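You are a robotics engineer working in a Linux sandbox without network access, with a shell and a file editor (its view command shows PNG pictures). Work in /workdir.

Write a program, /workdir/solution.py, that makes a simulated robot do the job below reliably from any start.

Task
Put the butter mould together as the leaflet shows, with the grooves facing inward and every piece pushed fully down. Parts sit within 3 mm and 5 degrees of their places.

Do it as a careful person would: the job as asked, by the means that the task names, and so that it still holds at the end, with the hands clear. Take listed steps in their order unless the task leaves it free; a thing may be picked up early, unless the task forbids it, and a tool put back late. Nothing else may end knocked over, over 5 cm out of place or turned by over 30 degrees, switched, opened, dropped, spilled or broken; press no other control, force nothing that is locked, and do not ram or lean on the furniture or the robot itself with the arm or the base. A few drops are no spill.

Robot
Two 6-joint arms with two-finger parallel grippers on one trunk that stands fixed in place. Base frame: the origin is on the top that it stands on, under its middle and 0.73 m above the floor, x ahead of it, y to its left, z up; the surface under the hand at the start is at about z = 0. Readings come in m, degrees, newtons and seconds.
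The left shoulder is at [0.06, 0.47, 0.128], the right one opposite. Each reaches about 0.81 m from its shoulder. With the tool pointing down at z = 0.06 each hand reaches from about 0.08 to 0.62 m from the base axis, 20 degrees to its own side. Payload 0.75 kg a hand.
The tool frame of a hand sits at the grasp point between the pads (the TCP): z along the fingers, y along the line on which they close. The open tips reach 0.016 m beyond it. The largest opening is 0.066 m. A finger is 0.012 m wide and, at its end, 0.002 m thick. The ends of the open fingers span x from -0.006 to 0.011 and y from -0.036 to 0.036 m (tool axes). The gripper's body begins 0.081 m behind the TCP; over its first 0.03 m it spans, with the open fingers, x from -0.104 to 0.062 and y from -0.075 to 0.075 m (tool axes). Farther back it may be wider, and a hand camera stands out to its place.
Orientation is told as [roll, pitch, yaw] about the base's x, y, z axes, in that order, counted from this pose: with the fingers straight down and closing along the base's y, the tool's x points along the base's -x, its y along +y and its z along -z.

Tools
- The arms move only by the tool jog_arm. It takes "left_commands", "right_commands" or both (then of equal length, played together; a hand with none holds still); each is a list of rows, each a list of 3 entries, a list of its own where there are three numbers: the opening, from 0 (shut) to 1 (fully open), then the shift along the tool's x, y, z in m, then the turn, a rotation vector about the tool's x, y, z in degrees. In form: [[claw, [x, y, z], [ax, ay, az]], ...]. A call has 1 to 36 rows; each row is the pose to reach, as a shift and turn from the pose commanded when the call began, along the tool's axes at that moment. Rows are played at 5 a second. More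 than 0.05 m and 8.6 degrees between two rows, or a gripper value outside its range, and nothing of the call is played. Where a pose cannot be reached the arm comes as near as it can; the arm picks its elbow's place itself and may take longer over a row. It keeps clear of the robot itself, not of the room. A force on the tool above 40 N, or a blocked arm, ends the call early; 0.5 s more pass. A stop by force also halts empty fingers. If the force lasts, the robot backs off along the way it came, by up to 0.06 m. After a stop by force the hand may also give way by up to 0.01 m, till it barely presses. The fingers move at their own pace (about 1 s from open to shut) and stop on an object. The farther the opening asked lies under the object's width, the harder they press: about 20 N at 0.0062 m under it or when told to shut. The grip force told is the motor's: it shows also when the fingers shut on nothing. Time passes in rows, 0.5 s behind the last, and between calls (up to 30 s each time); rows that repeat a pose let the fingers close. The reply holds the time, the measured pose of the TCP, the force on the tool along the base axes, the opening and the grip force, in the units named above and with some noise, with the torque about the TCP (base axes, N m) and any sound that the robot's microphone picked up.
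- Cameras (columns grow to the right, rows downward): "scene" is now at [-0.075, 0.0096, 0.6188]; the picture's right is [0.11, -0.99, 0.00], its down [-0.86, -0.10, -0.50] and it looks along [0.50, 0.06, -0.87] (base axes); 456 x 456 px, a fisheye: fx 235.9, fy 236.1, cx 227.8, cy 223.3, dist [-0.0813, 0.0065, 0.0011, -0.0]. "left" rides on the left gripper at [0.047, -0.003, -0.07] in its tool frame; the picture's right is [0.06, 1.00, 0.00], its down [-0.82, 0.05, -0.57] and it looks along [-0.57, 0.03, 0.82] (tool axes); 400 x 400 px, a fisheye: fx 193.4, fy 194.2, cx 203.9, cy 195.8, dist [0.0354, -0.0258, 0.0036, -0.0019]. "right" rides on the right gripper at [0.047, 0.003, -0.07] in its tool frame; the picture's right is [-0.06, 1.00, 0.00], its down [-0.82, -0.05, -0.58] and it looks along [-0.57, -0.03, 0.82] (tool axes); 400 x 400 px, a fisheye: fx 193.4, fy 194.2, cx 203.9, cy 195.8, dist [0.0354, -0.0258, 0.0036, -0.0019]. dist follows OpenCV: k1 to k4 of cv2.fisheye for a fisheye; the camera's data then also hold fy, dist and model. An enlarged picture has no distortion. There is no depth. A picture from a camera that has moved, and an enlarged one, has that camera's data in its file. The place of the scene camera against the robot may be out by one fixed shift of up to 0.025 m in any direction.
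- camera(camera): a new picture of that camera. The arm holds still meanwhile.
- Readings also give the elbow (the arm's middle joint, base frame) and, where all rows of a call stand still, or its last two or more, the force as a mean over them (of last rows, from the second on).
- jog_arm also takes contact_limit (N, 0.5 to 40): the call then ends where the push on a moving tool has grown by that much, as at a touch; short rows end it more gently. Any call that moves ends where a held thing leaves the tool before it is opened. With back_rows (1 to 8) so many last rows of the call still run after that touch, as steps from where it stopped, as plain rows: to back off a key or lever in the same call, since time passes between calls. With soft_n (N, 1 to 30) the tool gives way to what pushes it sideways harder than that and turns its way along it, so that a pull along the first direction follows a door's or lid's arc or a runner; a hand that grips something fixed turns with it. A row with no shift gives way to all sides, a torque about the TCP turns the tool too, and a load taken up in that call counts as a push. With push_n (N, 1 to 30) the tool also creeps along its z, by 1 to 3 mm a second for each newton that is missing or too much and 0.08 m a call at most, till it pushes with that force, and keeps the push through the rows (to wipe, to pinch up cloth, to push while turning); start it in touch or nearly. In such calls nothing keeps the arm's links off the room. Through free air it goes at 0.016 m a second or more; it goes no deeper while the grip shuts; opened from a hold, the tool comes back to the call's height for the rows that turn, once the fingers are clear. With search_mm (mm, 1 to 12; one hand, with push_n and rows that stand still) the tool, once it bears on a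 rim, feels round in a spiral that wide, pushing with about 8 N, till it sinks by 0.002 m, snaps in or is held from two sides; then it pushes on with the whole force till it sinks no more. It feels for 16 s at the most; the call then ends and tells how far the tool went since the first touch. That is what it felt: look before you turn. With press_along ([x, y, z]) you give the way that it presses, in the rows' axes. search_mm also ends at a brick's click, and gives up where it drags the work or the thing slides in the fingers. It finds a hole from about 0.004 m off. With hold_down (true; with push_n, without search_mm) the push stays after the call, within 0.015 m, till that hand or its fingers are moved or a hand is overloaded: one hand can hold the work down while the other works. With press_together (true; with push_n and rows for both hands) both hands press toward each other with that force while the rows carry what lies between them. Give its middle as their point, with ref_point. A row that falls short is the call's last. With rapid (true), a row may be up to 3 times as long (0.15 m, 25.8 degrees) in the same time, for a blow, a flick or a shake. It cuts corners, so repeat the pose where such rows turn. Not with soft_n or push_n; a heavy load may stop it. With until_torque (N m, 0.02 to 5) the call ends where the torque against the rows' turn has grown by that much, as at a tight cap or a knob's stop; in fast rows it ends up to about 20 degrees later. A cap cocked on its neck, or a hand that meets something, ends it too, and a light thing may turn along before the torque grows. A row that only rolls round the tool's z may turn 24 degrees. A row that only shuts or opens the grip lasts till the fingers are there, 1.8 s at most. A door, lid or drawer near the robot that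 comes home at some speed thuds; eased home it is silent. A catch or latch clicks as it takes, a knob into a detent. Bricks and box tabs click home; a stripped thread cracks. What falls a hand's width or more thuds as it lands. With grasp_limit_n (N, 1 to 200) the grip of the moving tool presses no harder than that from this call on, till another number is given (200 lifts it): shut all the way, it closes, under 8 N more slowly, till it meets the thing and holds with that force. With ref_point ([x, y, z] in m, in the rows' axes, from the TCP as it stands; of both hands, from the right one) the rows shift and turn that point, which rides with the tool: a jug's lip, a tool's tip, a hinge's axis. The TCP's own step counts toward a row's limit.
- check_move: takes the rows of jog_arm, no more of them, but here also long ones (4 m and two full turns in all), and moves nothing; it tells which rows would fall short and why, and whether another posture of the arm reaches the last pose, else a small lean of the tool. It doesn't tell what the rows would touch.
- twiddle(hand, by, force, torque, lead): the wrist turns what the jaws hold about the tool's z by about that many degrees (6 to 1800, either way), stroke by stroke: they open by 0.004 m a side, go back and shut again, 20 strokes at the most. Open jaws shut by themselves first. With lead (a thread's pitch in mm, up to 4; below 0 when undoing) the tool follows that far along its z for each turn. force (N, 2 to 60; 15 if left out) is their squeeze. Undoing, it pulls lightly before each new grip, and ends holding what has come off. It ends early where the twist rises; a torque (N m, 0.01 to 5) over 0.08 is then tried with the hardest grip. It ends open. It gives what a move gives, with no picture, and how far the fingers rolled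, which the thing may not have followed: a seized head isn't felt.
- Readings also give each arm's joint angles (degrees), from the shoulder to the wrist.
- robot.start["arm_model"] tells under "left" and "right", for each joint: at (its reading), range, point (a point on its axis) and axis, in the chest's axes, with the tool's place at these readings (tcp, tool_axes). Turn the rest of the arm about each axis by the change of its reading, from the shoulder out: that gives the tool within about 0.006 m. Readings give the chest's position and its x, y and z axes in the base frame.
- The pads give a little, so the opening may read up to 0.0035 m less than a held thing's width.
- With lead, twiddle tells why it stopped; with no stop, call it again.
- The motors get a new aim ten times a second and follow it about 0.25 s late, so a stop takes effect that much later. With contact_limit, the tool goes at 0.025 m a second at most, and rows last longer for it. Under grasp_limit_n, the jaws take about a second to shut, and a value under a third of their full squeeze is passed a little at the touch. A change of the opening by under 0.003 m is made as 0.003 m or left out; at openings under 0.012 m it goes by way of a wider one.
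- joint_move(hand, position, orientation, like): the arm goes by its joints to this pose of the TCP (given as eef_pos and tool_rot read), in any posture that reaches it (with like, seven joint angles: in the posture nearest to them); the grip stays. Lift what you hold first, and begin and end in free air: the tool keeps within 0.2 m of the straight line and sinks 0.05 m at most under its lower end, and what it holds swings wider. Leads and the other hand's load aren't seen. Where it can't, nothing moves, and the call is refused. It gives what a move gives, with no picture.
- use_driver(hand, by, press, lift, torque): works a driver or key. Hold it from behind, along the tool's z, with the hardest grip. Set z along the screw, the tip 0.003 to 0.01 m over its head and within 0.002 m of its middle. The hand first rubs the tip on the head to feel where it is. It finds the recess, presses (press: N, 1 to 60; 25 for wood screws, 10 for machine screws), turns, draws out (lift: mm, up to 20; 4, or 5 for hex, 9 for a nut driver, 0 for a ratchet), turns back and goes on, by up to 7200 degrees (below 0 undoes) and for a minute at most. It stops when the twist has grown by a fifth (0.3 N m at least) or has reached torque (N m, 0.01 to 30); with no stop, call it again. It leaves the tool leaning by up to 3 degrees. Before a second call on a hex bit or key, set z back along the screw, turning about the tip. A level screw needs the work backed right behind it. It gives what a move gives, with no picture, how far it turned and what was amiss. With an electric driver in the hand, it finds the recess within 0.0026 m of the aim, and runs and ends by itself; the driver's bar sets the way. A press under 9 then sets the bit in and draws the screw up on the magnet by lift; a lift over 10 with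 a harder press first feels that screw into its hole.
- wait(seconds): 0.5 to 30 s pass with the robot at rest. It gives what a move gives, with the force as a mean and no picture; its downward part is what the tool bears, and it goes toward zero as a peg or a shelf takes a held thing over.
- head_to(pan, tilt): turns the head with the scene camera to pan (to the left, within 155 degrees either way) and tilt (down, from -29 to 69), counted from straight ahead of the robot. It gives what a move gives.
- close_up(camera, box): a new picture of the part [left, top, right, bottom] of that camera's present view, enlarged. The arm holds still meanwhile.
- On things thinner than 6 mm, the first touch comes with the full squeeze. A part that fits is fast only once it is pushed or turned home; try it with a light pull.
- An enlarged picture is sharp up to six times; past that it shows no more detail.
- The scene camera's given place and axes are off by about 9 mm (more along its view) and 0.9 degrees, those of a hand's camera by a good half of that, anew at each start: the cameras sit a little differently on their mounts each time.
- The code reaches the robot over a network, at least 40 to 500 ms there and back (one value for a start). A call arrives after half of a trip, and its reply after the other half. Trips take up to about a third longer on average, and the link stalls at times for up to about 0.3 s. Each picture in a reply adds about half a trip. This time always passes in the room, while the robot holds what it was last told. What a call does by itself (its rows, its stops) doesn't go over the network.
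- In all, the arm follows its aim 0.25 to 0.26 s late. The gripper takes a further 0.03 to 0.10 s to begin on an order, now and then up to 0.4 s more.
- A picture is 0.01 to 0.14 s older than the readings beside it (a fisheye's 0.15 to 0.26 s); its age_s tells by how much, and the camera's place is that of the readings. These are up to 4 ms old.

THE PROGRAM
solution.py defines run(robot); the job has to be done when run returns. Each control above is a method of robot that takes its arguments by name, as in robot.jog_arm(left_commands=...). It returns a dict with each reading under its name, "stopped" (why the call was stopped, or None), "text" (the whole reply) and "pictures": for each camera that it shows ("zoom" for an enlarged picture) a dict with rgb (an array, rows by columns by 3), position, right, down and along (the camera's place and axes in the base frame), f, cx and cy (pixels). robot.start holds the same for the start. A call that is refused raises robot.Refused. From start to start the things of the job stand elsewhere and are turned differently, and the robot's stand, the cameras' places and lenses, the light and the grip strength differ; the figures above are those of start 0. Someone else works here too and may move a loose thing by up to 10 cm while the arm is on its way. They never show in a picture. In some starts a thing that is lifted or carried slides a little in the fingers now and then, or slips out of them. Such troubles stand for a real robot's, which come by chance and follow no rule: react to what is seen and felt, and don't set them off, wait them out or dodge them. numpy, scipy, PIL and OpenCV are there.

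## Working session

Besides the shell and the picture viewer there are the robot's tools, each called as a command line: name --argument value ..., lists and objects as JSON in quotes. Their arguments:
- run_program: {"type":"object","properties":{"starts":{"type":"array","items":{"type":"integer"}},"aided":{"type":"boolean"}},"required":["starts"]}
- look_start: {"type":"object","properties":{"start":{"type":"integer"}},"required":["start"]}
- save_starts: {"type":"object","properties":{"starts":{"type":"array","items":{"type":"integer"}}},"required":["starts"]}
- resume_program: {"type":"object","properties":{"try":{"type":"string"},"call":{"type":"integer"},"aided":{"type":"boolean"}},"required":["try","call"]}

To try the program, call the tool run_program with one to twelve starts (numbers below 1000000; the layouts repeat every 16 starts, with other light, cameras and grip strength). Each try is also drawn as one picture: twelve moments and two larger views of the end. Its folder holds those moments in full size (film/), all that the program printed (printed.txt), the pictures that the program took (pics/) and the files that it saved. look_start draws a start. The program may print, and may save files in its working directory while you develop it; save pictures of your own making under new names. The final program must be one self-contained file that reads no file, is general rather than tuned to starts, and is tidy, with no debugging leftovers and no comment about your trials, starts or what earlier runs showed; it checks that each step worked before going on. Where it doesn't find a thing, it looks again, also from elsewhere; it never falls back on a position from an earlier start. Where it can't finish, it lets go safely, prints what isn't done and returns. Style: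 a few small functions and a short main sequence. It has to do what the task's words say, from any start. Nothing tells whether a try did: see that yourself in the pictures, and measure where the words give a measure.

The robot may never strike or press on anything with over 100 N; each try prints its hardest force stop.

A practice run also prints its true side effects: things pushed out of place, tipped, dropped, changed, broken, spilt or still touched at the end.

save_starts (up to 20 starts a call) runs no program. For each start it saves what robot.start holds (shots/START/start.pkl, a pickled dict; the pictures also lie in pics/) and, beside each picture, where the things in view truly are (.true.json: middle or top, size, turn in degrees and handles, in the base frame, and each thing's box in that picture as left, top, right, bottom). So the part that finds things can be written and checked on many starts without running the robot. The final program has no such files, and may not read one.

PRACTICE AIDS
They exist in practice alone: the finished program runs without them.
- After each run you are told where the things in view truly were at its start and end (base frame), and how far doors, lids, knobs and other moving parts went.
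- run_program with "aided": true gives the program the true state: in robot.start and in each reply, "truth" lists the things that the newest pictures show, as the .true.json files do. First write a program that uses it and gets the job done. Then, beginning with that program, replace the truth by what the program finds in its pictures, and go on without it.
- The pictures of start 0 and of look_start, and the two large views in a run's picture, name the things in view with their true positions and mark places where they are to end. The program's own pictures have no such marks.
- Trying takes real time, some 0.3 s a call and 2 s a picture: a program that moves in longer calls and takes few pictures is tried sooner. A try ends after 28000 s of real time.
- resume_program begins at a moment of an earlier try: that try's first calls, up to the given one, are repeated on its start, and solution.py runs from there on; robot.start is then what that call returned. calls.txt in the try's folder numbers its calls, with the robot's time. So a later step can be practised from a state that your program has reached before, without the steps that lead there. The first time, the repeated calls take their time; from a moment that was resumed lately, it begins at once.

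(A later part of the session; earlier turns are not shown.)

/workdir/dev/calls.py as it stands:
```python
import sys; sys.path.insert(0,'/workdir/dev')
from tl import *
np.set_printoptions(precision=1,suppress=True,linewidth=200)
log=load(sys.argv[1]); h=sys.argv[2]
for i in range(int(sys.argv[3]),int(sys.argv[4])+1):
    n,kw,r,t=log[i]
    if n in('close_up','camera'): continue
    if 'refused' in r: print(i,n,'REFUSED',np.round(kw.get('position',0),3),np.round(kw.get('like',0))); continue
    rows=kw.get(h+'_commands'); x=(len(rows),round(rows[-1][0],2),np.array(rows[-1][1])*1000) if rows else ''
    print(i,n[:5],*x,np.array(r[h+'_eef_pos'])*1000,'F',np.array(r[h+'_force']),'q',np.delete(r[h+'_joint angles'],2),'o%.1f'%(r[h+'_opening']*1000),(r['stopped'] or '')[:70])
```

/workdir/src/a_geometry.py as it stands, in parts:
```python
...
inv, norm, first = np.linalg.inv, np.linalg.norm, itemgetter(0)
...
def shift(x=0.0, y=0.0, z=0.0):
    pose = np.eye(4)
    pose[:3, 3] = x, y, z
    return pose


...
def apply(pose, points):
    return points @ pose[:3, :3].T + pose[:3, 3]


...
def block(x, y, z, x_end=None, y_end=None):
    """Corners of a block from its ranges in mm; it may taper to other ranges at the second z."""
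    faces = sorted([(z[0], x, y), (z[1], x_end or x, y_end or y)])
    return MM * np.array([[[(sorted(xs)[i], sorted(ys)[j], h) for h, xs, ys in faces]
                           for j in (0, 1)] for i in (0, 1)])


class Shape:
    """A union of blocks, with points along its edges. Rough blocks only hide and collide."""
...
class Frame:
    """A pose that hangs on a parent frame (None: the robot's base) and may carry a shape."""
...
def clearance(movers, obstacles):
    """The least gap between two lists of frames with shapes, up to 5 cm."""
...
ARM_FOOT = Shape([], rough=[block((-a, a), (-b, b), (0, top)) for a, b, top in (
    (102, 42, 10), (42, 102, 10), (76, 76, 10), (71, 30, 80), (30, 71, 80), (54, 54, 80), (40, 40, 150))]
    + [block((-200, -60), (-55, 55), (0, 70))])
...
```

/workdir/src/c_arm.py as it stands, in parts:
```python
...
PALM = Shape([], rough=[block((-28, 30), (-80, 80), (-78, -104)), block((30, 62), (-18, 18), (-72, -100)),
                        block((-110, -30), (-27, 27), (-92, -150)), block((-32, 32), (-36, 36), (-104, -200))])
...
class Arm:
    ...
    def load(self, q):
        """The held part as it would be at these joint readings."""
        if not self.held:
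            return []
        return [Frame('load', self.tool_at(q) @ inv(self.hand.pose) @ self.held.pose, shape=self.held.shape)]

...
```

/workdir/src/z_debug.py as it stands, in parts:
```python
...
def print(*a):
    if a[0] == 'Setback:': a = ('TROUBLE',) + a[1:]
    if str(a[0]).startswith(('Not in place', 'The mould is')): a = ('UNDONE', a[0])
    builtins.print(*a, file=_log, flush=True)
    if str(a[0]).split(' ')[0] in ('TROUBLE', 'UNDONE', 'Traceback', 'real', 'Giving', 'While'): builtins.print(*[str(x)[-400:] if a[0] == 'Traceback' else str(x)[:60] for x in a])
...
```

```bash
cd /workdir; cat src/d_bench.py; cat dev/x3.py; cat dev/x4.py; ls; ls runs 2>/dev/null | tail -30
```

```text
# ---------------------------------------------------------------- the bench and what is seen of it

WIDTHS = (0.5, 1, 1, 1.5, 1.5, 2.5)
GRIP_DOUBT = np.array([3 * MM, 0.6 * MM, 4 * MM, 2 * DEG, 4 * DEG, 1 * DEG])


def attitudes(shape):
    pitches = (0, 12, 24) if shape is LONG_BOARD else (0, 20, 45, 70, 90)
    return [turn('y', pitch * DEG) @ turn('x', roll * DEG)
            for pitch in pitches for roll in np.arange(0, 360 if pitch < 90 else 1, 22.5)]


def camera_pose(picture):
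    pose = shift(*picture['position'])
    pose[:3, :3] = Rotation.from_matrix(np.c_[picture['right'], picture['down'], picture['along']]).as_matrix()
    return pose


class Bench:
    """The robot, the things on the table, and the looks that keep their poses up to date."""

    def __init__(self, robot):
        self.robot = robot
        self.arms = [Arm(robot, 'left'), Arm(robot, 'right')]
        self.scene, self.levelled, self.earlier = Frame('scene'), False, None
        self.leaflet, self.base = Frame('leaflet', shape=LEAFLET), Frame('base', shape=BASE)
        self.rack, self.presser = Frame('rack', shape=RACK), Frame('presser', shape=PRESSER)
        self.long_boards = [Frame('long board', shift(0, y, 0.006), self.rack, LONG_BOARD) for y in (-0.06, 0)]
        self.end_boards = [Frame('end board', shift(x, 0.06, 0.006), self.rack, END_BOARD) for x in (-0.06, 0.06)]
        self.yokes = [Frame('yoke', shape=YOKE) for _ in SIDES]
        self.parts = self.long_boards + self.end_boards + self.yokes + [self.presser]
        self.everything = [self.leaflet, self.base, self.rack, *self.parts[::-1]]
        self.lost, self.setbacks, self.failed = {t for t in self.everything if not t.parent}, 0, []
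        self.fixtures = [Frame('pole', shape=POLE)] + [
            Frame('foot', shift(*arm.shoulder[:2]), shape=ARM_FOOT) for arm in self.arms]

    def other(self, arm):
        return self.arms[arm is self.arms[0]]

    def group(self, thing):
        """The thing and what is known to stand on it."""
        return [t for t in self.everything if t is thing or thing in t.chain and t not in self.lost]

    @property
    def known(self):
        return [t for t in self.everything if self.lost.isdisjoint(t.chain)]

    @property
    def things(self):
        """What is known to be on the table, or on something there."""
        return [t for t in self.known if all(t is not arm.held for arm in self.arms)]

    def read(self, reply):
        for arm in self.arms:
            arm.read(reply)

    def enlarge(self, camera, points, margin=12):
        """An enlarged picture of the part of a camera's view that holds these points."""
        lens = self.robot.start['pictures'][camera.name]
        local = apply(inv(camera.pose), points)
        radial = norm(local[:, :2], axis=1) + 1e-9
        angle = np.minimum(np.arctan2(radial, local[:, 2]), 0.95)
        offsets = local[:, :2] * (lens['f'] * (angle + lens['dist'][0] * angle ** 3) / radial)[:, None]
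        limit = (0.85 if camera is self.scene else 0.72) * lens['f']
        box = np.clip([offsets.min(0) - margin, offsets.max(0) + margin],
                      [[-limit], [30 - limit]], [[limit - 30], [limit]])
        box = np.clip(box + [lens['cx'], lens['cy']], 0, len(lens['rgb']) - 1)
        return self.robot.close_up(camera=camera.name, box=[int(v) for v in box.ravel()])['pictures']['zoom']

    def view(self, camera, things, margin=25):
        points = np.vstack([apply(t.pose, t.shape.points) for t in things])
        picture = self.enlarge(camera, points, 10 if camera is self.scene else margin)
        robot = self.fixtures[:1] + [piece for arm in self.arms for piece in arm.body()]
        return View(camera, picture['rgb'], picture['f'], (picture['cx'], picture['cy']), robot)

    def overview(self):
        tiles = [np.array([(x, y, 0) for x in xs for y in np.linspace(middle - 0.19, middle + 0.19, 3)])
                 for middle in (0, -0.38, 0.38) for xs in ((0.31, 0.7), (-0.04, 0.29))]
        robot = self.fixtures + [piece for arm in self.arms for piece in arm.body(arm.q)]
        return View(self.scene, *mosaic([self.enlarge(self.scene, points) for points in tiles]), robot)

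    def check(self, thing, view):
        """Follows a loose thing in a view, and counts a thing as lost if the view does not show it in its place."""
        thing.local = before = thing.home if thing.parent else thing.local
        sigma = spread(0.7, 2.5) if thing.parent else spread(4, 2, flat=True)
        self.lost.discard(thing)
        seen = Fit({thing: sigma}).solve([view], self.group(thing), self.known, (0.3, 1, 3))
        if belied(seen) or thing.parent and thing.shape.apart(before, thing.local) > 6 * MM:
            self.lost.add(thing)
        if thing in self.lost or thing.parent:
            thing.local = before

    def unexplained(self, view, mask):
        covered = np.zeros(mask.shape, np.uint8)
        for solid in self.known + view.robot:
            for corners in solid.shape.corners:
                silhouette(view, apply(solid.pose, corners), covered)
        return cv2.morphologyEx(np.uint8(mask & (covered == 0)), cv2.MORPH_OPEN, np.ones((3, 3)))

    def find(self, thing, view, mask):
        """Searches the whole table for a thing that stands upright, together with what stands on it."""
        group, last, found = self.group(thing), thing.pose, []
        sigma = spread(4, 2.5, flat=True) + [0, 0, 0 if self.levelled else 12 * MM, 0, 0, 0]
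        self.lost.add(thing)
        thing.put(np.eye(4))
        for pose in [last] + candidates(view, group, self.unexplained(view, mask), table_spots(view, 6 * MM), 6):
            thing.put(pose)
            quality = support(Fit({thing: sigma}).solve([view], group, self.known + group))
            if quality > 0.45 and clearance([thing], self.things + self.fixtures) > -12 * MM:
                found.append((quality + 0.04 * (pose is last), thing.pose))
        thing.put(max(found, key=first, default=(0, last))[1])
        if found:
            self.lost.remove(thing)

    def settle(self, thing, eye):
        """Slides a thing along a line of sight to the lowest place where it is not inside another."""
        pose, shape = thing.pose, thing.shape
        level = moved_about(pose, shape.middle, tilt_of(pose))
        if shape.apart(level, pose) < 2.5 * MM:
            pose = level
        ray = eye - apply(pose, shape.middle)
        for height in np.arange(0, 0.12, 1 * MM) - shape.bottom(pose):
            thing.put(shift(*ray * height / ray[2]) @ pose)
            if all(clearance([Frame('probe', shift(z=z) @ thing.pose, shape=shape)], self.things) > -1.8 * MM
                   for z in (0, 3 * MM)):
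                return

    def weigh(self, thing, pose, views, hands):
        """Fits a lost thing from a guess and lets it settle. Gives (evidence, pose, least support)."""
        group = self.group(thing)
        solids = self.known + group
        thing.put(pose)
        rough = Fit({thing: spread(6, 6), **hands})
        rough.solve(views, group, solids)
        self.settle(thing, views[0].camera.pose[:3, 3])
        seen = Fit({thing: spread(1.5, 1.5, thing.lies_flat), **hands}).solve(views, group, solids)
        shown = [support(own) for view in views if (own := [s for s in seen if s.view is view]) or view is views[-1]]
        outcome = evidence(seen), thing.pose, min(shown)
        rough.restore(rough.expected)
        return outcome

    def guesses(self, thing, view, last):
        """The likeliest poses of a lost thing in one view; a part may lie in any attitude."""
        mask, spots, poses = colour_masks(view)[0], table_spots(view, 6 * MM), [last]
        if view.camera is self.scene and self.earlier and self.setbacks < 4:
            mask &= changes(view, self.earlier)
        for attitude in attitudes(thing.shape) if thing in self.parts else [np.eye(4)]:
            thing.put(thing.shape.resting(attitude))
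            poses += candidates(view, self.group(thing), mask, spots, 3)
        weighed = sorted((self.weigh(thing, pose, [view], {}) for pose in poses), key=first, reverse=True)
        return [pose for _, pose, _ in weighed[:5]]

    def identify(self, thing, guesses, overview, arm, view):
        """Takes a lost thing as found if a hand's view bears out one of the guesses, or one turned over."""
        middle = thing.shape.middle
        flips = [np.eye(4)] + [shift(*middle) @ turn(axis, np.pi) @ shift(*-middle) for axis in 'xyz']
        weighed = [self.weigh(thing, pose @ flip, [overview, view], {arm.hand: arm.doubt() / 2})
                   for pose in guesses for flip in flips]
        merit, pose, shown = max(weighed, key=first)
        thing.put(pose @ flips[1] if thing.shape is END_BOARD and pose[2, 2] < 0 else pose)
        if shown > 0.7 and merit > 0.36 * len(thing.shape.points):
            self.lost.remove(thing)
        return thing not in self.lost

    def register(self, arm, view):
        """Fits a hand to the known things in its view, and sets their edges aside."""
        free = {t: spread(1.5, 0.7, flat=True) for t in self.things if not t.parent}
        view.forget(Fit({arm.hand: arm.doubt(), **free}).solve([view], self.things, self.known, (0.5, 1, 1)))

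    def level(self, view):
        """Corrects the scene camera so that the things found stand on the table."""
        standing = [t for t in self.things if not t.parent]
        for thing in standing:
            ray = thing.pose[:3, 3] - self.scene.pose[:3, 3]
            thing.local = shift(*(-ray * thing.pose[2, 3] / ray[2])) @ thing.local
        for _ in range(2):
            seen = sightings([view], [t for t in self.things if t is not self.leaflet], self.known)
            free = {self.scene: spread(12, 0.8), **{t: spread(20, 3, flat=True) for t in standing}}
            Fit(free).refine(seen, (6, 5, 4, 3, 2))
            for thing in standing:
                Fit({thing: spread(4, 1.5, flat=True)}).solve([view], self.group(thing), self.known)
        self.levelled = True

    def survey(self):
        """Checks every thing in the scene camera, and finds anew those that were moved across the table."""
        view = self.overview()
        wood, paper = colour_masks(view)
        for thing in self.things:
            if not thing.parent:
                self.check(thing, view)
        for thing in self.everything:
            if (thing in self.lost or self.setbacks) and not (thing.parent or self.levelled and thing in self.parts):
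                self.find(thing, view, paper if thing is self.leaflet else wood)
        if not self.levelled:
            self.level(view)
        for thing in self.things:
            if thing.parent:
                self.check(thing, view)
        return view

    def calibrate(self, arm):
        """Finds how a hand's camera sits on its mount, from the outlines of the half-open fingers."""
        fingers = gripper(arm.hand, arm.opening, finger_marks())[1:]
        view = self.view(arm.camera, fingers)
        view.robot = []
        sigma = np.r_[MM * np.array([3.5, 3.5, 6]), [0.4 * DEG] * 3]
        seen = Fit({arm.camera: sigma}).solve([view], fingers, [], (1, 1, 1.5, 1.5, 2, 2))
        return len(seen) == 2 and min(support([s]) for s in seen) > 0.75

    def look(self, arms, target, loose=None):
        """Fits the hands, and what they hold, to the target and what stands together with it."""
        self.read(self.robot.wait(seconds=1))
        root, scene = target.chain[-1], self.scene.local
        standing = self.group(root)
        loads = [arm.held for arm in arms if arm.held]
        views = [self.view(camera, standing + loads) for camera in [self.scene] + [arm.camera for arm in arms]]
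        for thing in standing:
            thing.local = thing.home if thing.parent else thing.local
        free = {t: spread(0.6, 0.4, flat=True) for t in standing}
        free.update({root: spread(2.5, 1.5, standing[0].lies_flat), self.scene: spread(1.2, 0.12)})
        free.update({arm.hand: arm.doubt() for arm in arms})
        free.update({arm.grip: GRIP_DOUBT for arm in arms if arm.held})
        if loose:
            free[loose] = spread(2, 2)
        fit = Fit(free)
        for view in views:
            seen = fit.solve([view], standing, self.known, WIDTHS)
        if loads:
            seen = fit.solve(views, loads, self.known, WIDTHS)
        wanted = loads or [target]
        if not self.bears_out(seen, wanted):
            fit.restore(fit.expected)
            raise Trouble(f'the {wanted[0].name} is not where it was expected')
        self.scene.local = scene
        for arm in arms:
            if support([s for s in seen if s.view.camera is arm.camera]) > 0.55:
                arm.learn()

    def bears_out(self, seen, wanted):
        """Whether the hands' cameras show the wanted things as fitted, and the scene camera does not object."""
        by_hands = [s for s in seen if s.view.camera is not self.scene]
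        return (min(support(by_hands), support([s for s in by_hands if s.thing in wanted])) > 0.55
                and not belied([s for s in seen if s not in by_hands]))
from lib import *
import os
import re
np.set_printoptions(precision=0,suppress=True,linewidth=200)
rows=[]
for d in sorted(glob.glob('/workdir/runs/0[1-3]*_start*')):
    if not os.path.exists(d+'/log.pkl'): continue
    try: log=pickle.load(open(d+'/log.pkl','rb'))
    except Exception as e: continue
    last=None
    for n,e in enumerate(log):
        if not e: continue
        name,kw,r=e[:3]
        if name=='joint_move' and last is not None:
            h=kw['hand']; o='left' if h=='right' else 'right'
            rows.append((d[-11:].strip('/'),n,h,'refused' in r,kw.get('like'),kw['position'],kw['orientation'],last[h+'_joint angles'],last[o+'_joint angles'],r.get('refused','')))
        if name=='jog_arm' and 'text' in r and re.search('short|near|itself|reach',r['text']):
            print('JOG',d[-11:],n,[l for l in r['text'].split('\n') if re.search('short|near|itself|reach',l)][0][:260])
        if 'left_joint angles' in r: last=r
pickle.dump(rows,open('/tmp/moves.pkl','wb'))
print(len(rows))
for r in rows:
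    if r[3]: print(r[0],r[1],r[2],np.array(r[5])*1e3,np.array(r[4]),'from',np.array(r[7]),r[9][:40])
from lib import *
np.set_printoptions(precision=0,suppress=True,linewidth=200)
rows=pickle.load(open('/tmp/moves.pkl','rb')); out=[]
for run,n,h,ref,like,pos,ori,_,_,_ in rows:
    sh=np.array([.06,.47 if h=='left' else -.47,.128]); R=Rotation.from_euler('xyz',ori,degrees=True).as_matrix()@np.diag([-1.,1,-1]); p=np.array(pos)
    rr=lambda b:np.hypot(*(p-b*R[:,2]-sh)[:2])*1e3; zz=lambda b:(p-b*R[:,2])[2]*1e3
    ax=np.array([p-b*R[:,2] for b in np.linspace(0,.2,21)])
    d=min(norm(a-np.r_[sh[:2],np.clip(a[2],0,.128)]) for a in ax)*1e3
    out.append((d,ref,run,n,like[3] if like else 0,rr(0),zz(0),rr(.1),zz(.1),rr(.2),zz(.2),like[6] if like else 0))
out.sort()
for o in out[:45]: print('%.0f'%o[0],'REFUSED' if o[1] else '       ',o[2],o[3],np.array(o[4:]))
print([ '%.0f'%o[0] for o in out if o[1]])
__pycache__
dev
pics
runs
shots
solution.py
src
src_v020
src_v021
src_v022
src_v028
src_v1
start0
027_start29
028_start30
028_start31
028_start32
028_start33
028_start34
028_start35
028_start36
028_start37
028_start38
028_start39
028_start40
028_start41
029_start39
030_start42
030_start43
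030_start44
030_start45
030_start46
030_start47
030_start48
030_start49
031_start50
031_start51
031_start52
031_start53
031_start54
031_start55
031_start56
031_start57
```

```bash
cd /workdir/dev; OMP_NUM_THREADS=1 python x4.py | head -60; grep -v "^  *arrive\|^  down" ../runs/031_start53/debug.txt | cut -c1-330 | head -80
```

```text
127         031_start50 122 [135. 124. 155. 152. 251. 180. 347. -17.]
133         022_start23 656 [ 142.  129.  159.  130.  245.  151.  330. -129.]
139         020_start16 52 [144. 139. 136. 135. 236. 131. 336. 109.]
142         028_start30 460 [138. 139. 159. 151. 246. 177. 332. 134.]
144         020_start24 53 [138. 143. 145. 156. 244. 168. 343. 135.]
148         022_start23 636 [147. 148. 102. 149. 197. 157. 292. -65.]
148         031_start53 121 [133. 131. 197. 143. 284. 170. 371. 132.]
150         022_start23 640 [150. 150.  83. 151. 177. 158. 272. -66.]
150         022_start23 641 [152. 150.  71. 151. 165. 158. 260. -65.]
151         022_start23 647 [153. 153.  62. 151. 157. 157. 252. -65.]
151         030_start43 418 [131. 147. 162. 178. 257. 210. 352. 127.]
154         031_start50 123 [141. 154. 132. 164. 218. 186. 305.  53.]
154         021_start22 455 [127. 145. 182. 189. 265. 238. 348. -20.]
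155         028_start30 438 [147. 157. 105. 152. 200. 155. 294.  63.]
156         028_start30 443 [151. 159.  77. 155. 171. 157. 265.  64.]
156         028_start30 442 [149. 159.  88. 155. 183. 157. 277.  65.]
157         028_start30 449 [152. 162.  67. 156. 161. 157. 256.  65.]
158         020_start19 53 [145. 159. 116. 155. 216. 151. 315. -57.]
161         021_start18 40 [154. 184. 112. 144. 200. 111. 287. 108.]
161         031_start53 99 [139. 160. 148. 166. 235. 185. 322. 129.]
161         031_start53 263 [139. 160. 147. 167. 234. 187. 321. 130.]
162         030_start46 360 [145. 162. 107. 159. 207. 156. 307. 102.]
162         031_start53 167 [138. 160. 148. 168. 235. 189. 322. 130.]
162         030_start46 365 [149. 163.  77. 161. 177. 159. 277. 104.]
162         031_start53 197 [138. 161. 149. 168. 236. 188. 323. 130.]
162         031_start53 219 [138. 161. 149. 168. 235. 188. 322. 130.]
162         031_start50 41 [154. 186. 113. 145. 200. 111. 287. 111.]
162         030_start46 364 [147. 163.  89. 161. 189. 159. 289. 105.]
163         030_start46 371 [152. 165.  60. 162. 160. 159. 260. 104.]
163         022_start23 618 [146. 163.  75. 175. 168. 194. 261.  43.]
163         022_start23 617 [142. 163. 108. 174. 202. 191. 296.  45.]
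164         022_start23 621 [148. 164.  56. 176. 148. 195. 241.  40.]
164         022_start23 620 [146. 164.  68. 177. 161. 195. 254.  41.]
164         031_start50 46 [157. 200.  86. 159. 173. 124. 260. 108.]
164         021_start18 45 [157. 200.  86. 159. 173. 124. 261. 108.]
164         021_start18 185 [157. 206. 146. 145. 209. 107. 273. 103.]
165         030_start46 374 [141. 165. 133. 160. 233. 155. 332. 104.]
165         020_start18 53 [159. 219.  56. 175. 143. 135. 230. 104.]
165         021_start18 51 [159. 218.  56. 175. 143. 136. 230. 105.]
165         027_start27 395 [136. 165. 106. 195. 202. 225. 297. 117.]
165         022_start23 665 [143. 165.  87. 179. 180. 198. 273.  42.]
165         028_start37 428 [ 144.  166.  108.  163.  208.  161.  308. -102.]
165         020_start21 437 [ 149.  165.   74.  165.  174.  165.  274. -103.]
165         020_start21 436 [ 147.  166.   86.  165.  186.  165.  286. -102.]
165         022_start23 673 [148. 165.  56. 176. 149. 193. 242.  40.]
['168', '169', '170', '170', '170', '172', '176', '528', '556', '561', '565', '572', '573', '573', '576']
stock 3
    survey 6: scene l 142/0.85 b 974/0.87 r 552/0.70 p 314/0.82 y 297/0.91 y 295/0.83 e 170/0.92 e 170/0.94 l 430/0.92 l 426/0.91 lost [] []
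    look 17: scene b 843/0.84 | left b 832/0.86  moved 
    look 26: scene b 890/0.89 | right b 856/0.90  moved 
stock 30
    survey 31: scene l 142/0.96 b 974/0.90 r 552/0.69 p 314/0.87 y 297/0.92 y 295/0.81 e 170/0.95 e 170/0.95 l 430/0.93 l 426/0.94 lost [] [('leaflet', array([ 7.96,  4.86,  0.  , -0.  ,  0.  , -0.03]))]
PLAN long board left 0.35 tilt 0 [ 0.17 -0.05  0.02]
    look 40: scene r 467/0.57 e 170/0.93 e 8/0.50 l 244/0.91 l 289/0.93 | left r 291/0.71 e 67/0.90 e 72/0.64 l 152/0.95 l 247/0.97  moved 
  pick [  0.44  -0.6  -34.19  -0.01  -0.28  -0.14]
    look 45: scene r 428/0.63 e 170/0.95 e 22/0.86 l 226/0.88 l 243/0.91 | left r 230/0.80 e 31/0.90 e 34/0.41 l 116/0.91 l 151/0.97  moved 
  pick [-0.13 -0.25  0.05  0.28  0.15 -0.1 ]
  closed 0.0134 26.4 [-1.05  1.47  0.78  0.06  0.07 -0.15]
  lifted 0.9375 [ 1.36 -0.23 -1.85  0.45  0.37 -0.14]
  [stopped] 54 stopped (left hand): the held thing left the tool; the commanded pose is now the measured one
TROUBLE left arm stopped: stopped (left hand): the held thing left the tool; the commanded pose is now the measured one
stock 54
    survey 57: scene l 142/0.96 b 974/0.89 r 672/0.50 p 314/0.87 y 297/0.86 y 295/0.83 e 170/0.94 e 170/0.85 l 430/0.74 lost ['long board'] [('leaflet', array([ 3.38,  0.71, -0.  ,  0.  , -0.  ,  0.03]))]
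HUNT 63 long board
    guesses scene 14 s [182.0, 254.0, 22.0, -90.0, 0.0, -96.0] [182.0, 254.0, 21.0, -90.0, 1.0, -96.0]
IDENT 68 True [182. 254.  22.] [-90.   0. -96.] bottom 14.1 scene l 435/0.93 | left l 380/0.88 merit 0.70
PLAN long board left fallen tilt 0 SHOVE [0.02 0.12 0.  ]
    look 74: scene l 324/0.98 | left l 186/0.99  moved 
  pick [ -0.21   1.92 -29.61   0.07  -0.25  -0.43]
    look 79: scene l 231/0.97 | left l 150/0.96  moved 
  pick [ 0.39  0.63  0.61 -0.2  -0.1  -0.55]
stock 84
    survey 90: scene l 142/0.98 b 974/0.89 r 672/0.51 p 314/0.87 y 297/0.91 y 295/0.81 e 170/0.90 e 170/0.86 l 430/0.81 lost ['long board'] []
HUNT 96 long board
    guesses scene 21 s [196.0, 371.0, 17.0, -90.0, -6.0, -97.0] [196.0, 371.0, 17.0, -90.0, -6.0, -97.0]
IDENT 101 True [196. 370.  17.] [-90.  -6. -97.] bottom -1.0 scene l 431/0.94 | left l 420/0.87 merit 0.96
PLAN long board left fallen tilt 31 60 [66. 14.] [-33.3    3.78  30.  ] [-0.    0.   -1.    0.42  0.91  0.  ]
    look 105: scene l 432/0.97 | left l 179/0.95  moved 
  pick [ -1.27  -3.   -35.02   0.28  -0.45   0.45]
TROUBLE left arm refused to move: it found no way there; nothing moved
stock 110
    survey 112: scene l 142/0.97 b 974/0.89 r 672/0.52 p 314/0.86 y 297/0.91 y 295/0.83 e 170/0.92 e 170/0.87 l 430/0.80 lost ['long board'] []
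HUNT 118 long board
    guesses scene 4 s [196.0, 370.0, 17.0, -90.0, -6.0, -97.0] [81.0, 390.0, 86.0, -53.0, 57.0, 55.0]
IDENT 123 True [196. 370.  17.] [-90.  -6. -97.] bottom -1.2 scene l 436/0.93 | left l 409/0.90 merit 0.96
PLAN long board left fallen tilt 20 60 [66. 12.] [-22.39   3.43  30.  ] [-0.    0.   -1.    0.24  0.97  0.  ]
    look 127: scene l 429/0.97 | left l 185/0.98  moved 
  pick [  0.67  -0.5  -34.91   1.24   0.21   0.7 ]
TROUBLE left arm refused to move: it found no way there; nothing moved
stock 132
    survey 134: scene l 142/0.96 b 974/0.88 r 672/0.54 p 314/0.88 y 297/0.91 y 295/0.83 e 170/0.94 e 170/0.88 l 430/0.81 lost ['long board'] []
HUNT 140 long board
    guesses scene 4 s [196.0, 370.0, 17.0, -90.0, -6.0, -97.0] [86.0, 492.0, 105.0, 148.0, 38.0, 75.0]
IDENT 145 True [196. 370.  17.] [-90.  -6. -97.] bottom -1.1 scene l 436/0.94 | left l 428/0.93 merit 1.02
PLAN long board left fallen tilt 31 60 [66. 11.] [-24.33   1.08  30.  ] [ 0.   -0.    1.    0.42  0.91  0.  ]
    look 150: scene l 430/0.97 | left l 294/0.94  moved 
  pick [ -0.48  -1.78 -31.65   0.01  -0.44   0.15]
TROUBLE left arm refused to move: it found no way there; nothing moved
stock 155
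    survey 158: scene l 142/0.97 b 974/0.89 r 672/0.52 p 314/0.87 y 297/0.91 y 295/0.83 e 170/0.91 e 170/0.88 l 430/0.82 lost ['long board'] []
HUNT 164 long board
    guesses scene 7 s [196.0, 370.0, 17.0, -90.0, -6.0, -97.0] [97.0, 502.0, 108.0, 146.0, 42.0, 72.0]
IDENT 169 True [196. 370.  17.] [-90.  -6. -97.] bottom -1.0 scene l 436/0.94 | left l 426/0.89 merit 0.99
PLAN long board left fallen tilt 28 60 [66. 11.] [-42.07   2.    30.  ] [ 0.   -0.    1.    0.37  0.93  0.  ]
    look 174: scene l 433/0.97 | left l 326/0.96  moved 
  pick [ -0.78  -0.81 -32.46  -0.16  -0.05   0.17]
    look 179: scene l 386/0.97 | left l 317/0.98  moved 
  pick [ 0.13 -0.36  0.62 -0.09 -0.08 -0.14]
TROUBLE the fingers do not get round the long board
stock 183
    survey 188: scene l 142/0.96 b 974/0.89 r 672/0.53 p 314/0.87 y 297/0.94 y 295/0.82 e 170/0.91 e 170/0.92 l 430/0.78 lost ['long board'] []
HUNT 194 long board
    guesses scene 46 s [196.0, 370.0, 17.0, -90.0, -6.0, -97.0] [196.0, 371.0, 17.0, -90.0, -6.0, -97.0]
IDENT 199 True [196. 370.  17.] [-90.  -6. -97.] bottom -0.9 scene l 436/0.94 | left l 429/0.87 merit 0.97
PLAN long board left fallen tilt 11 60 [66. 12.] [-43.56   3.57  30.  ] [-0.    0.   -1.    0.08  1.    0.  ]
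    look 203: scene l 431/0.97 | left l 180/0.99  moved 
  pick [  2.05  -1.21 -36.44   0.77   0.07   0.56]
TROUBLE left arm refused to move: it found no way there; nothing moved
stock 208
    survey 210: scene l 142/0.98 b 974/0.89 r 672/0.51 p 314/0.87 y 297/0.91 y 295/0.81 e 170/0.92 e 170/0.87 l 430/0.80 lost ['long board'] []
HUNT 216 long board
    guesses scene 42 s [196.0, 370.0, 17.0, -90.0, -6.0, -97.0] [196.0, 371.0, 17.0, -90.0, -6.0, -97.0]
IDENT 221 True [196. 370.  17.] [-90.  -6. -97.] bottom -0.9 scene l 436/0.94 | left l 428/0.88 merit 1.00
PLAN long board left fallen tilt 6 60 [66. 11.] [-47.54   2.69  30.  ] [ 0.   -0.    1.   -0.02  1.    0.  ]
    look 225: scene l 430/0.98 | left l 326/0.97  moved 
  pick [ -2.2    0.32 -35.58  -0.48  -0.12   0.32]
```

```bash
cd /workdir/dev; cat > x5.py <<'E'
from lib import *
np.set_printoptions(precision=0,suppress=True,linewidth=200)
rows=pickle.load(open('/tmp/moves.pkl','rb')); out=[]
for run,n,h,ref,like,pos,ori,_,_,txt in rows:
    sh=np.array([.06,.47 if h=='left' else -.47,.128]); R=Rotation.from_euler('xyz',ori,degrees=True).as_matrix()@np.diag([-1.,1,-1]); p=np.array(pos)
    rr=lambda b:np.hypot(*(p-b*R[:,2]-sh)[:2])*1e3; zz=lambda b:(p-b*R[:,2])[2]*1e3
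    radial=(p-sh)*[1,1,0]; radial/=norm(radial)
    if rr(0)<235 and zz(0)<90 and like: out.append((zz(0),ref,run,n,rr(0),zz(0),rr(.1),zz(.1),rr(.2),zz(.2),R[:,0]@radial*100,*like))
out.sort(key=lambda o:o[4])
for o in out[:70]: print('REFUSED' if o[1] else '       ',o[2],o[3],np.array(o[4:]))
E
OMP_NUM_THREADS=1 python x5.py; python calls.py 031_start53 left 176 184 | cut -c1-400; python - <<'E'
import pickle
log=pickle.load(open('/workdir/runs/031_start53/log.pkl','rb'))
for n in (183,):
    print(log[n][2]['text'])
print(log[0][2]['arm_model']['left'])
E
```

```text
        022_start23 640 [150.  83. 151. 177. 158. 272.  13. 100. -31.   0. 150. -19.  69. -66.]
        022_start23 641 [150.  71. 151. 165. 158. 260.  14.  99. -30.   0. 152. -20.  66. -65.]
        022_start23 647 [153.  62. 151. 157. 157. 252.  15.  98. -29.   0. 153. -20.  63. -65.]
        028_start30 442 [159.  88. 155. 183. 157. 277.  13.  17. -32.   0. 149.  21.  68.  65.]
        028_start30 443 [159.  77. 155. 171. 157. 265.  14.  16. -31.   0. 151.  21.  65.  64.]
        028_start30 449 [162.  67. 156. 161. 157. 256.  15.  18. -29.   0. 152.  22.  62.  65.]
        022_start23 618 [163.  75. 175. 168. 194. 261. -28.  45. -22.   0. 146.  18.  70.  43.]
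        030_start46 365 [163.  77. 161. 177. 159. 277.  24.  46. -32.   0. 149.   0.  62. 104.]
        030_start46 364 [163.  89. 161. 189. 159. 289.  27.  47. -33.   0. 147.   1.  65. 105.]
        022_start23 621 [164.  56. 176. 148. 195. 241. -28.  45. -18.   0. 148.  19.  65.  40.]
        022_start23 620 [164.  68. 177. 161. 195. 254. -29.  46. -20.   0. 146.  19.  68.  41.]
        030_start46 371 [165.  60. 162. 160. 159. 260.  24.  46. -30.   0. 152.   0.  56. 104.]
        022_start23 665 [165.  87. 179. 180. 198. 273. -33.  44. -22.   0. 143.  18.  73.  42.]
        022_start23 673 [165.  56. 176. 149. 193. 242. -28.  45. -19.   0. 148.  20.  64.  40.]
        020_start21 437 [ 165.   74.  165.  174.  165.  274.   17.   44.  -30.    0.  149.    2.   61. -103.]
        020_start21 436 [ 166.   86.  165.  186.  165.  286.   14.   45.  -32.    0.  147.    3.   64. -102.]
        022_start23 666 [166.  75. 179. 168. 198. 261. -32.  43. -21.   0. 145.  18.  70.  41.]
        020_start21 442 [ 166.   76.  165.  175.  165.  275.   15.   44.  -30.    0.  148.    2.   61. -102.]
        020_start21 441 [ 166.   88.  165.  188.  165.  287.   12.   45.  -32.    0.  147.    3.   65. -101.]
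        028_start37 433 [ 166.   73.  166.  173.  167.  273.   15.   45.  -30.    0.  149.    1.   61. -101.]
        028_start37 432 [ 167.   85.  167.  185.  167.  285.   15.   46.  -31.    0.  147.    2.   64. -102.]
        028_start30 477 [167.  59. 177. 153. 193. 248. -27.  68. -20.   0. 147. -18.  64. -45.]
        028_start30 471 [167.  78. 180. 173. 198. 267. -30.  70. -22.   0. 144. -16.  70. -46.]
        022_start23 623 [167.  50. 179. 143. 198. 236. -29.  45. -17.   0. 148.  20.  63.  40.]
        021_start18 492 [169.  40. 183. 134. 201. 228. -42.  66. -14.   0. 148.  19.  60.  34.]
        020_start21 448 [ 169.   57.  167.  157.  165.  257.   15.   44.  -27.    0.  151.    2.   56. -101.]
        028_start37 439 [ 169.   56.  169.  156.  168.  256.   15.   45.  -27.    0.  151.    1.   56. -101.]
        031_start53 174 [ 169.   73.  172.  161.  186.  249.  -12.  -19.  -21.    0.  148.   27.   68. -127.]
REFUSED 031_start53 252 [170.  37. 175. 117. 199. 198.  11. -26.  -9.   0. 151.  34.  64.  38.]
        021_start18 491 [170.  53. 184. 147. 202. 241. -43.  67. -17.   0. 146.  18.  64.  35.]
        021_start18 498 [170.  30. 182. 124. 198. 218. -41.  67. -13.   0. 149.  20.  57.  33.]
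        031_start53 150 [ 171.   74.  170.  159.  185.  243.  -18.  -18.  -21.    0.  149.   31.   69. -128.]
        031_start53 247 [171.  66. 182. 146. 211. 227.   0. -30. -12.   0. 146.  31.  72.  39.]
REFUSED 031_start53 110 [171.  41. 169. 126. 183. 212.  20. -17. -15.   0. 153.  34.  61.  48.]
        031_start53 179 [ 172.   43.  170.  131.  182.  219.  -20.  -14.  -17.    0.  152.   31.   60. -128.]
        031_start53 207 [172.  54. 170. 152. 171. 250.  23.   3. -25.   0. 151.  14.  56.  82.]
REFUSED 031_start53 208 [172.  42. 170. 140. 171. 238.  23.   4. -23.   0. 152.  14.  53.  82.]
        031_start53 251 [172.  51. 178. 131. 201. 211.  10. -27. -11.   0. 149.  33.  67.  40.]
        031_start53 229 [173.  55. 172. 155. 172. 254. -24.  11. -25.   0. 150.   7.  56. -86.]
        021_start18 487 [173.  74. 189. 168. 209. 262. -48.  65. -19.   0. 143.  16.  70.  34.]
        021_start18 509 [ 173.   73.  188.  167.  207.  261.   46.   66.  -19.    0.  144.   17.   69. -145.]
REFUSED 031_start53 230 [173.  43. 172. 143. 172. 242. -24.  12. -23.   0. 151.   7.  52. -87.]
        031_start53 109 [173.  54. 171. 139. 184. 225.  19. -18. -18.   0. 151.  33.  64.  50.]
        031_start53 203 [173.  81. 169. 179. 168. 277.  19.   2. -30.   0. 148.  13.  62.  82.]
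        031_start53 105 [173.  71. 176. 157. 193. 243.  10. -22. -19.   0. 148.  30.  69.  49.]
        031_start53 178 [ 173.   56.  172.  144.  183.  232.  -19.  -15.  -19.    0.  151.   30.   63. -126.]
        031_start53 185 [ 174.   43.  172.  131.  182.  219.  -19.  -14.  -17.    0.  152.   31.   59. -128.]
        031_start53 127 [174.  79. 168. 173. 168. 266.  23.  -5. -28.   0. 149.  23.  64.  70.]
        031_start53 225 [174.  82. 171. 181. 169. 281. -23.  11. -30.   0. 147.   7.  62. -86.]
REFUSED 031_start53 132 [175.  43. 170. 137. 171. 231.  30.  -1. -21.   0. 153.  25.  55.  69.]
        022_start19 44 [175.  88. 174. 188. 172. 288. -51.  34. -30.   0. 146.  -2.  63. -57.]
        028_start35 44 [175.  88. 173. 188. 170. 288. -51.  34. -30.   0. 146.  -2.  63. -57.]
REFUSED 031_start53 155 [ 175.   45.  170.  130.  181.  215.  -26.  -13.  -16.    0.  153.   35.   60. -129.]
        031_start51 44 [176.  87. 173. 187. 171. 287. -50.  34. -30.   0. 146.  -2.  63. -57.]
        020_start19 42 [176.  87. 174. 187. 172. 287. -50.  34. -30.   0. 146.  -2.  63. -57.]
REFUSED 031_start53 275 [176.  46. 176. 146. 177. 246.  34.  23. -23.   0. 150.   0.  53. 110.]
        031_start53 131 [176.  56. 170. 149. 172. 243.  30.  -2. -24.   0. 151.  24.  58.  71.]
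        031_start53 274 [176.  58. 176. 158. 177. 258.  31.  22. -25.   0. 149.  -1.  56. 109.]
        020_start19 44 [176.  88. 174. 188. 171. 288. -51.  34. -30.   0. 146.  -2.  63. -57.]
        031_start53 270 [176.  81. 176. 181. 175. 281.  34.  24. -29.   0. 146.   0.  62. 110.]
        031_start53 154 [ 177.   58.  172.  143.  182.  228.  -25.  -14.  -18.    0.  151.   34.   63. -127.]
        031_start51 50 [177.  57. 174. 157. 171. 257. -49.  34. -26.   0. 150.  -2.  55. -57.]
        021_start18 528 [178.  75. 163. 173. 150. 272. -58.  90. -34.   0. 151.  -8.  55.  65.]
        022_start19 51 [178.  57. 176. 156. 174. 256. -50.  34. -25.   0. 150.  -2.  55. -56.]
        028_start35 51 [178.  57. 175. 156. 172. 256. -50.  34. -26.   0. 150.  -2.  54. -57.]
        031_start57 44 [178.  89. 178. 188. 179. 288.   1.  10. -29.   0. 145.   5.  64. -98.]
        020_start19 50 [179.  59. 175. 159. 171. 259. -50.  34. -26.   0. 150.  -2.  55. -57.]
        028_start41 44 [179.  89. 178. 189. 177. 289.   1.  10. -29.   0. 145.   5.  64. -98.]
        021_start18 486 [179.  81. 197. 178. 215. 276. -69.  53. -19.   0. 140.   7.  70.  35.]
        021_start18 532 [181.  55. 168. 153. 157. 252. -59.  89. -29.   0. 153.  -8.  50.  65.]
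178 joint [226.8 425.4  56.2] F [0.5 1.7 2.8] q [ -15.1  -19.1  150.4   29.1   62.9 -125.8] o66.0 
179 joint [224.7 422.   43.2] F [0.5 1.8 3.2] q [ -14.4  -16.8  152.1   30.5   59.5 -127.5] o66.0 
180 wait [224.5 421.9  42.9] F [1.4 0.9 3. ] q [ -14.4  -16.8  152.2   30.6   59.4 -127.5] o66.0 
183 jog_a 5 1.0 [ 0.5 -0.1 18.1] [224.1 421.4  40.4] F [1.1 1.8 3.1] q [ -14.3  -16.3  152.5   30.9   58.8 -127.9] o66.0 
184 wait [223.8 421.2  40.2] F [0.  1.  3.1] q [ -14.3  -16.3  152.5   30.9   58.8 -127.9] o66.0 
time_s: 345.6
left_eef_pos: [0.2241, 0.4214, 0.0404]
left_tool_rot: [-1.6, -28.1, -93.4]
left_force: [1.1, 1.8, 3.1]
left_wrist_torque: [0.04, 0.13, -0.01]
left_opening: 0.066
left_grip_force: 0.0
left_joint angles: [-14.3, -16.3, 0.0, 152.5, 30.9, 58.8, -127.9]
left_elbow: [0.0339, 0.4631, 0.4329]
left hand out of reach, approached as far as the arm can: row 3 (row 3: the arm would meet the robot's body; short by 0.007 m and 0.0 degrees)
right_eef_pos: [0.2847, -0.4849, 0.2436]
right_tool_rot: [2.1, -1.2, 0.8]
right_force: [-0.4, -0.2, 1.2]
right_wrist_torque: [0.0, 0.04, -0.05]
right_opening: 0.066
right_grip_force: 0.1
right_joint angles: [-5.8, -25.9, 0.0, 112.2, 2.2, 92.8, -6.5]
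right_elbow: [-0.0171, -0.4619, 0.424]
left joints allow a turn about the tool's z of: [0.0, 0.0]
chest position: [-0.0001, 0.0001, 0.1279]
chest axes: [[1.0, 0.0, 0.0], [0.0, 1.0, 0.0], [0.0, 0.0, 1.0]]
head pan, tilt: [-0.1, 60.0]
{'at': [50.35, 9.23, 0.0, 70.56, 0.11, 101.53, 50.1], 'range': [[-175.0, 175.0], [-104.0, 70.0], [0.0, 0.0], [2.0, 178.0], [-175.0, 175.0], [-105.0, 126.0], [-175.0, 175.0]], 'point': [[0.06, 0.47, -0.048], [0.06, 0.47, 0.0], [0.06, 0.47, 0.0], [0.1282, 0.3877, 0.2866], [0.2538, 0.2361, 0.322], [0.3166, 0.1604, 0.3397], [0.3149, 0.1621, 0.235]], 'axis': [[0.0, 0.0, -1.0], [0.7699, 0.6381, 0.0], [0.0, 0.0, 0.0], [0.7699, 0.6381, 0.0], [-0.628, 0.7577, -0.1772], [0.7701, 0.6379, -0.0019], [0.0162, -0.0165, 0.9997]], 'slides': [False, False, False, False, False, False, False], 'tcp': [0.3135, 0.1637, 0.14], 'tool_axes': [[-0.9999, 0.0038, 0.0154], [0.004, 0.9999, 0.0165], [-0.0154, 0.0165, -0.9997]]}
```

```bash
cd /workdir/dev; cat > x6.py <<'E'
from lib import *
from scipy.spatial import cKDTree
np.set_printoptions(precision=0,suppress=True,linewidth=200)
rows=pickle.load(open('/tmp/moves.pkl','rb')); out=[]
P=Shape([block((-28, 30), (-75, 75), (-81, -104)), block((30, 62), (-18, 18), (-72, -100)),
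                        block((-104, -30), (-27, 27), (-92, -150)), block((-32, 32), (-36, 36), (-104, -200))]).points
def cyl(p,r,top): return np.hypot(np.maximum(np.hypot(p[:,0],p[:,1])-r,0),np.maximum(p[:,2]-top,0)).min()*1e3
for run,n,h,ref,like,pos,ori,_,_,txt in rows:
    sh=np.array([.06,.47 if h=='left' else -.47,0]); T=shift(*(np.array(pos)-sh)); T[:3,:3]=Rotation.from_euler('xyz',ori,degrees=True).as_matrix()@np.diag([-1.,1,-1])
    if np.hypot(*T[:2,3])>.3 or not like: continue
    p=apply(T,P)
    out.append((ref,run,n,cyl(p,0,.128),cyl(p,0,.08),cyl(p,0,0.04),cyl(p,.06,.08),cyl(p,.1,0.01),np.hypot(*T[:2,3])*1e3,T[2,3]*1e3,like[3],1e3*clearance([Frame('p',T,shape=PALM)],[Frame('f',shape=ARM_FOOT)])))
for k in range(3,8):
    worst=max(o[k] for o in out if o[0]); print(k,'refused up to',worst,'accepted below',sum(o[k]<worst for o in out if not o[0]),'least accepted',min(o[k] for o in out if not o[0]))
out.sort(key=lambda o:o[4])
for o in out[:50]: print('REFUSED' if o[0] else '       ',o[1],o[2],np.array(o[3:]))
E
OMP_NUM_THREADS=1 python x6.py
```

```text
3 refused up to 96.13214182649502 accepted below 51 least accepted 74.82695323825018
4 refused up to 107.61069081438215 accepted below 33 least accepted 92.42447721327484
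5 refused up to 130.2566481831953 accepted below 32 least accepted 106.21762612985692
6 refused up to 59.85906039712048 accepted below 29 least accepted 35.83449351892999
7 refused up to 117.31165011400878 accepted below 55 least accepted 66.06679728974188
        031_start50 46 [ 81.  92. 114.  44. 105. 200.  86. 157.  23.]
        021_start18 45 [ 81.  92. 114.  44. 105. 200.  86. 157.  22.]
        020_start18 53 [ 82.  93. 106.  36.  74. 219.  56. 159.  16.]
        021_start18 51 [ 82.  93. 106.  36.  74. 218.  56. 159.  16.]
        031_start50 52 [ 83.  94. 107.  37.  75. 219.  57. 159.  17.]
        022_start23 647 [ 77.  95. 122.  55. 121. 153.  62. 153.  27.]
        031_start50 41 [ 75.  97. 126.  64. 132. 186. 113. 154.  15.]
REFUSED 031_start53 110 [ 93.  98. 113.  41.  87. 171.  41. 153.  18.]
        021_start18 40 [ 76.  98. 127.  64. 131. 184. 112. 154.  19.]
        031_start50 45 [ 83.  98. 122.  54. 117. 200.  98. 155.  23.]
        021_start18 44 [ 83.  98. 123.  54. 117. 200.  98. 155.  23.]
REFUSED 031_start53 155 [ 95.  98. 113.  41.  85. 175.  45. 153.  19.]
REFUSED 031_start53 132 [ 93.  98. 118.  46. 101. 175.  43. 153.  23.]
        021_start18 539 [ 95.  99. 113.  41.  80. 186.  23. 156.  16.]
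        028_start30 449 [ 83. 100. 125.  58. 121. 162.  67. 152.  17.]
        031_start53 179 [ 95. 100. 117.  45.  91. 172.  43. 152.  20.]
        022_start23 641 [ 78. 100. 129.  64. 129. 150.  71. 152.  26.]
        020_start18 42 [ 86. 101. 120.  49. 103. 218.  84. 155.  20.]
        021_start18 533 [ 91. 101. 121.  50.  98. 181.  43. 154.  29.]
        020_start18 47 [ 87. 101. 121.  49. 103. 218.  85. 155.  20.]
REFUSED 031_start53 208 [ 94. 101. 122.  51. 107. 172.  42. 152.  31.]
        031_start53 185 [ 96. 101. 117.  45.  91. 174.  43. 152.  21.]
        031_start56 424 [ 92. 101. 121.  49. 102. 213.  42. 151.  28.]
        031_start56 430 [ 94. 102. 114.  43.  82. 220.  24. 152.  18.]
REFUSED 031_start53 252 [ 96. 102. 117.  45.  78. 170.  37. 151.  20.]
        030_start46 371 [ 84. 102. 129.  63. 128. 165.  60. 152.  16.]
        031_start53 154 [ 96. 103. 122.  50.  96. 177.  58. 151.  25.]
REFUSED 031_start53 230 [ 94. 103. 125.  54. 112. 173.  43. 151.  36.]
        031_start53 109 [ 95. 103. 121.  49. 100. 173.  54. 151.  24.]
        031_start53 131 [ 94. 103. 126.  55. 113. 176.  56. 151.  34.]
        028_start30 443 [ 83. 105. 132.  66. 131. 159.  77. 151.  18.]
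        020_start18 41 [ 90. 105. 128.  58. 115. 218.  96. 153.  21.]
        031_start53 178 [ 96. 105. 125.  53. 101. 173.  56. 151.  29.]
        021_start18 532 [ 93. 106. 129.  59. 110. 181.  55. 153.  33.]
        020_start18 46 [ 90. 106. 128.  58. 115. 218.  97. 153.  22.]
        031_start56 423 [ 94. 106. 129.  58. 115. 213.  54. 149.  36.]
        031_start53 207 [ 94. 106. 130.  60. 119. 172.  54. 151.  40.]
        020_start21 448 [ 91. 107. 132.  64. 126. 169.  57. 151.  23.]
        021_start18 498 [102. 107. 125.  53.  93. 170.  30. 149.  25.]
REFUSED 031_start53 275 [ 96. 108. 130.  60. 117. 176.  46. 150.  41.]
        028_start37 439 [ 92. 108. 133.  65. 126. 169.  56. 151.  23.]
        022_start23 640 [ 82. 108. 138.  75. 141. 150.  83. 150.  27.]
        031_start53 229 [ 94. 108. 133.  64. 123. 173.  55. 150.  45.]
        031_start53 251 [ 98. 108. 126.  54.  91. 172.  51. 149.  24.]
        031_start53 150 [ 96. 111. 133.  63. 111. 171.  74. 149.  38.]
        021_start18 528 [ 91. 111. 139.  72. 127. 178.  75. 151.  31.]
        031_start51 50 [ 96. 111. 136.  66. 124. 177.  57. 150.  27.]
        022_start23 623 [ 98. 112. 135.  66. 109. 167.  50. 148.  30.]
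        022_start23 673 [ 95. 112. 137.  68. 113. 165.  56. 148.  28.]
        028_start35 51 [ 97. 112. 136.  66. 124. 178.  57. 150.  28.]
```

```bash
cd /workdir; cat > solution.py <<'E'
import numpy as np, pickle, re, itertools
from scipy.spatial.transform import Rotation as R
def run(robot):
    robot.joint_move(hand='right',position=[.3,-.5,.24],orientation=[0,0,0])
    out=[]
    for bearing in (0,-45,-90):
      for yaw in (0,45,90,-90):
        b=np.radians(bearing); e=np.array([np.cos(b),np.sin(b),0]); sh=np.array([.06,.47,0])
        p=sh+.25*e+[0,0,.16]; ori=[0,0,bearing+yaw]
        try: robot.joint_move(hand='left',position=[float(v) for v in p],orientation=ori)
        except robot.Refused as x: print('refused',bearing,yaw); continue
        M=R.from_euler('xyz',ori,degrees=True).as_matrix()@np.diag([-1.,1,-1])
        for claw in (1.0,0.4):
            robot.jog_arm(left_commands=[[claw,[0,0,0],[0,0,0]]])
            for r in (.14,.16,.18,.2,.22):
                rows=[[claw,[float(v) for v in M.T@(sh+r*e+[0,0,z]-p)],[0,0,0]] for z in (.16,.12,.1,.08,.07,.06,.05,.04,.03,.02)]
                t=robot.check_move(left_commands=rows)['text']
                out.append((bearing,yaw,claw,r,t))
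    pickle.dump(out,open('probe.pkl','wb')); print(out[0][-1]); print(out[-1][-1])
E
```

```text
(no output)
```

run_program --starts '[0]' --aided true

```text
start 0: the program ran to its end; ended at 87 s after 157 calls; force stops 0; side effects: none; picture: runs/032_start0/film.png
truly, at the start (base frame, m): mould base middle [0.247, 0.038, 0.017], turned -171.0 degrees; long mould board middle [0.25, 0.33, 0.036], turned -110.0 degrees; end board middle [0.286, 0.253, 0.032], turned -110.0 degrees; mould yoke middle [0.473, -0.058, 0.026], turned 139.0 degrees; long mould board middle [0.194, 0.35, 0.036], turned -110.0 degrees; end board middle [0.327, 0.365, 0.032], turned -110.0 degrees; mould yoke middle [0.118, -0.127, 0.026], turned -17.0 degrees; butter presser middle [0.396, -0.207, 0.025], turned 45.0 degrees; draining rack middle [0.25, 0.33, 0.008], turned -110.0 degrees; leaflet middle [0.649, 0.13, 0.133], turned -92.0 degrees
truly, at the end (base frame, m): mould base middle [0.247, 0.038, 0.017], turned -171.0 degrees; long mould board middle [0.25, 0.33, 0.036], turned -110.0 degrees; end board middle [0.286, 0.253, 0.032], turned -110.0 degrees; mould yoke middle [0.473, -0.058, 0.026], turned 139.0 degrees; long mould board middle [0.194, 0.35, 0.036], turned -110.0 degrees; end board middle [0.327, 0.365, 0.032], turned -110.0 degrees; mould yoke middle [0.118, -0.127, 0.026], turned -17.0 degrees; butter presser middle [0.396, -0.207, 0.025], turned 45.0 degrees; draining rack middle [0.25, 0.33, 0.008], turned -110.0 degrees
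every row is in reach
every row is in reach
```

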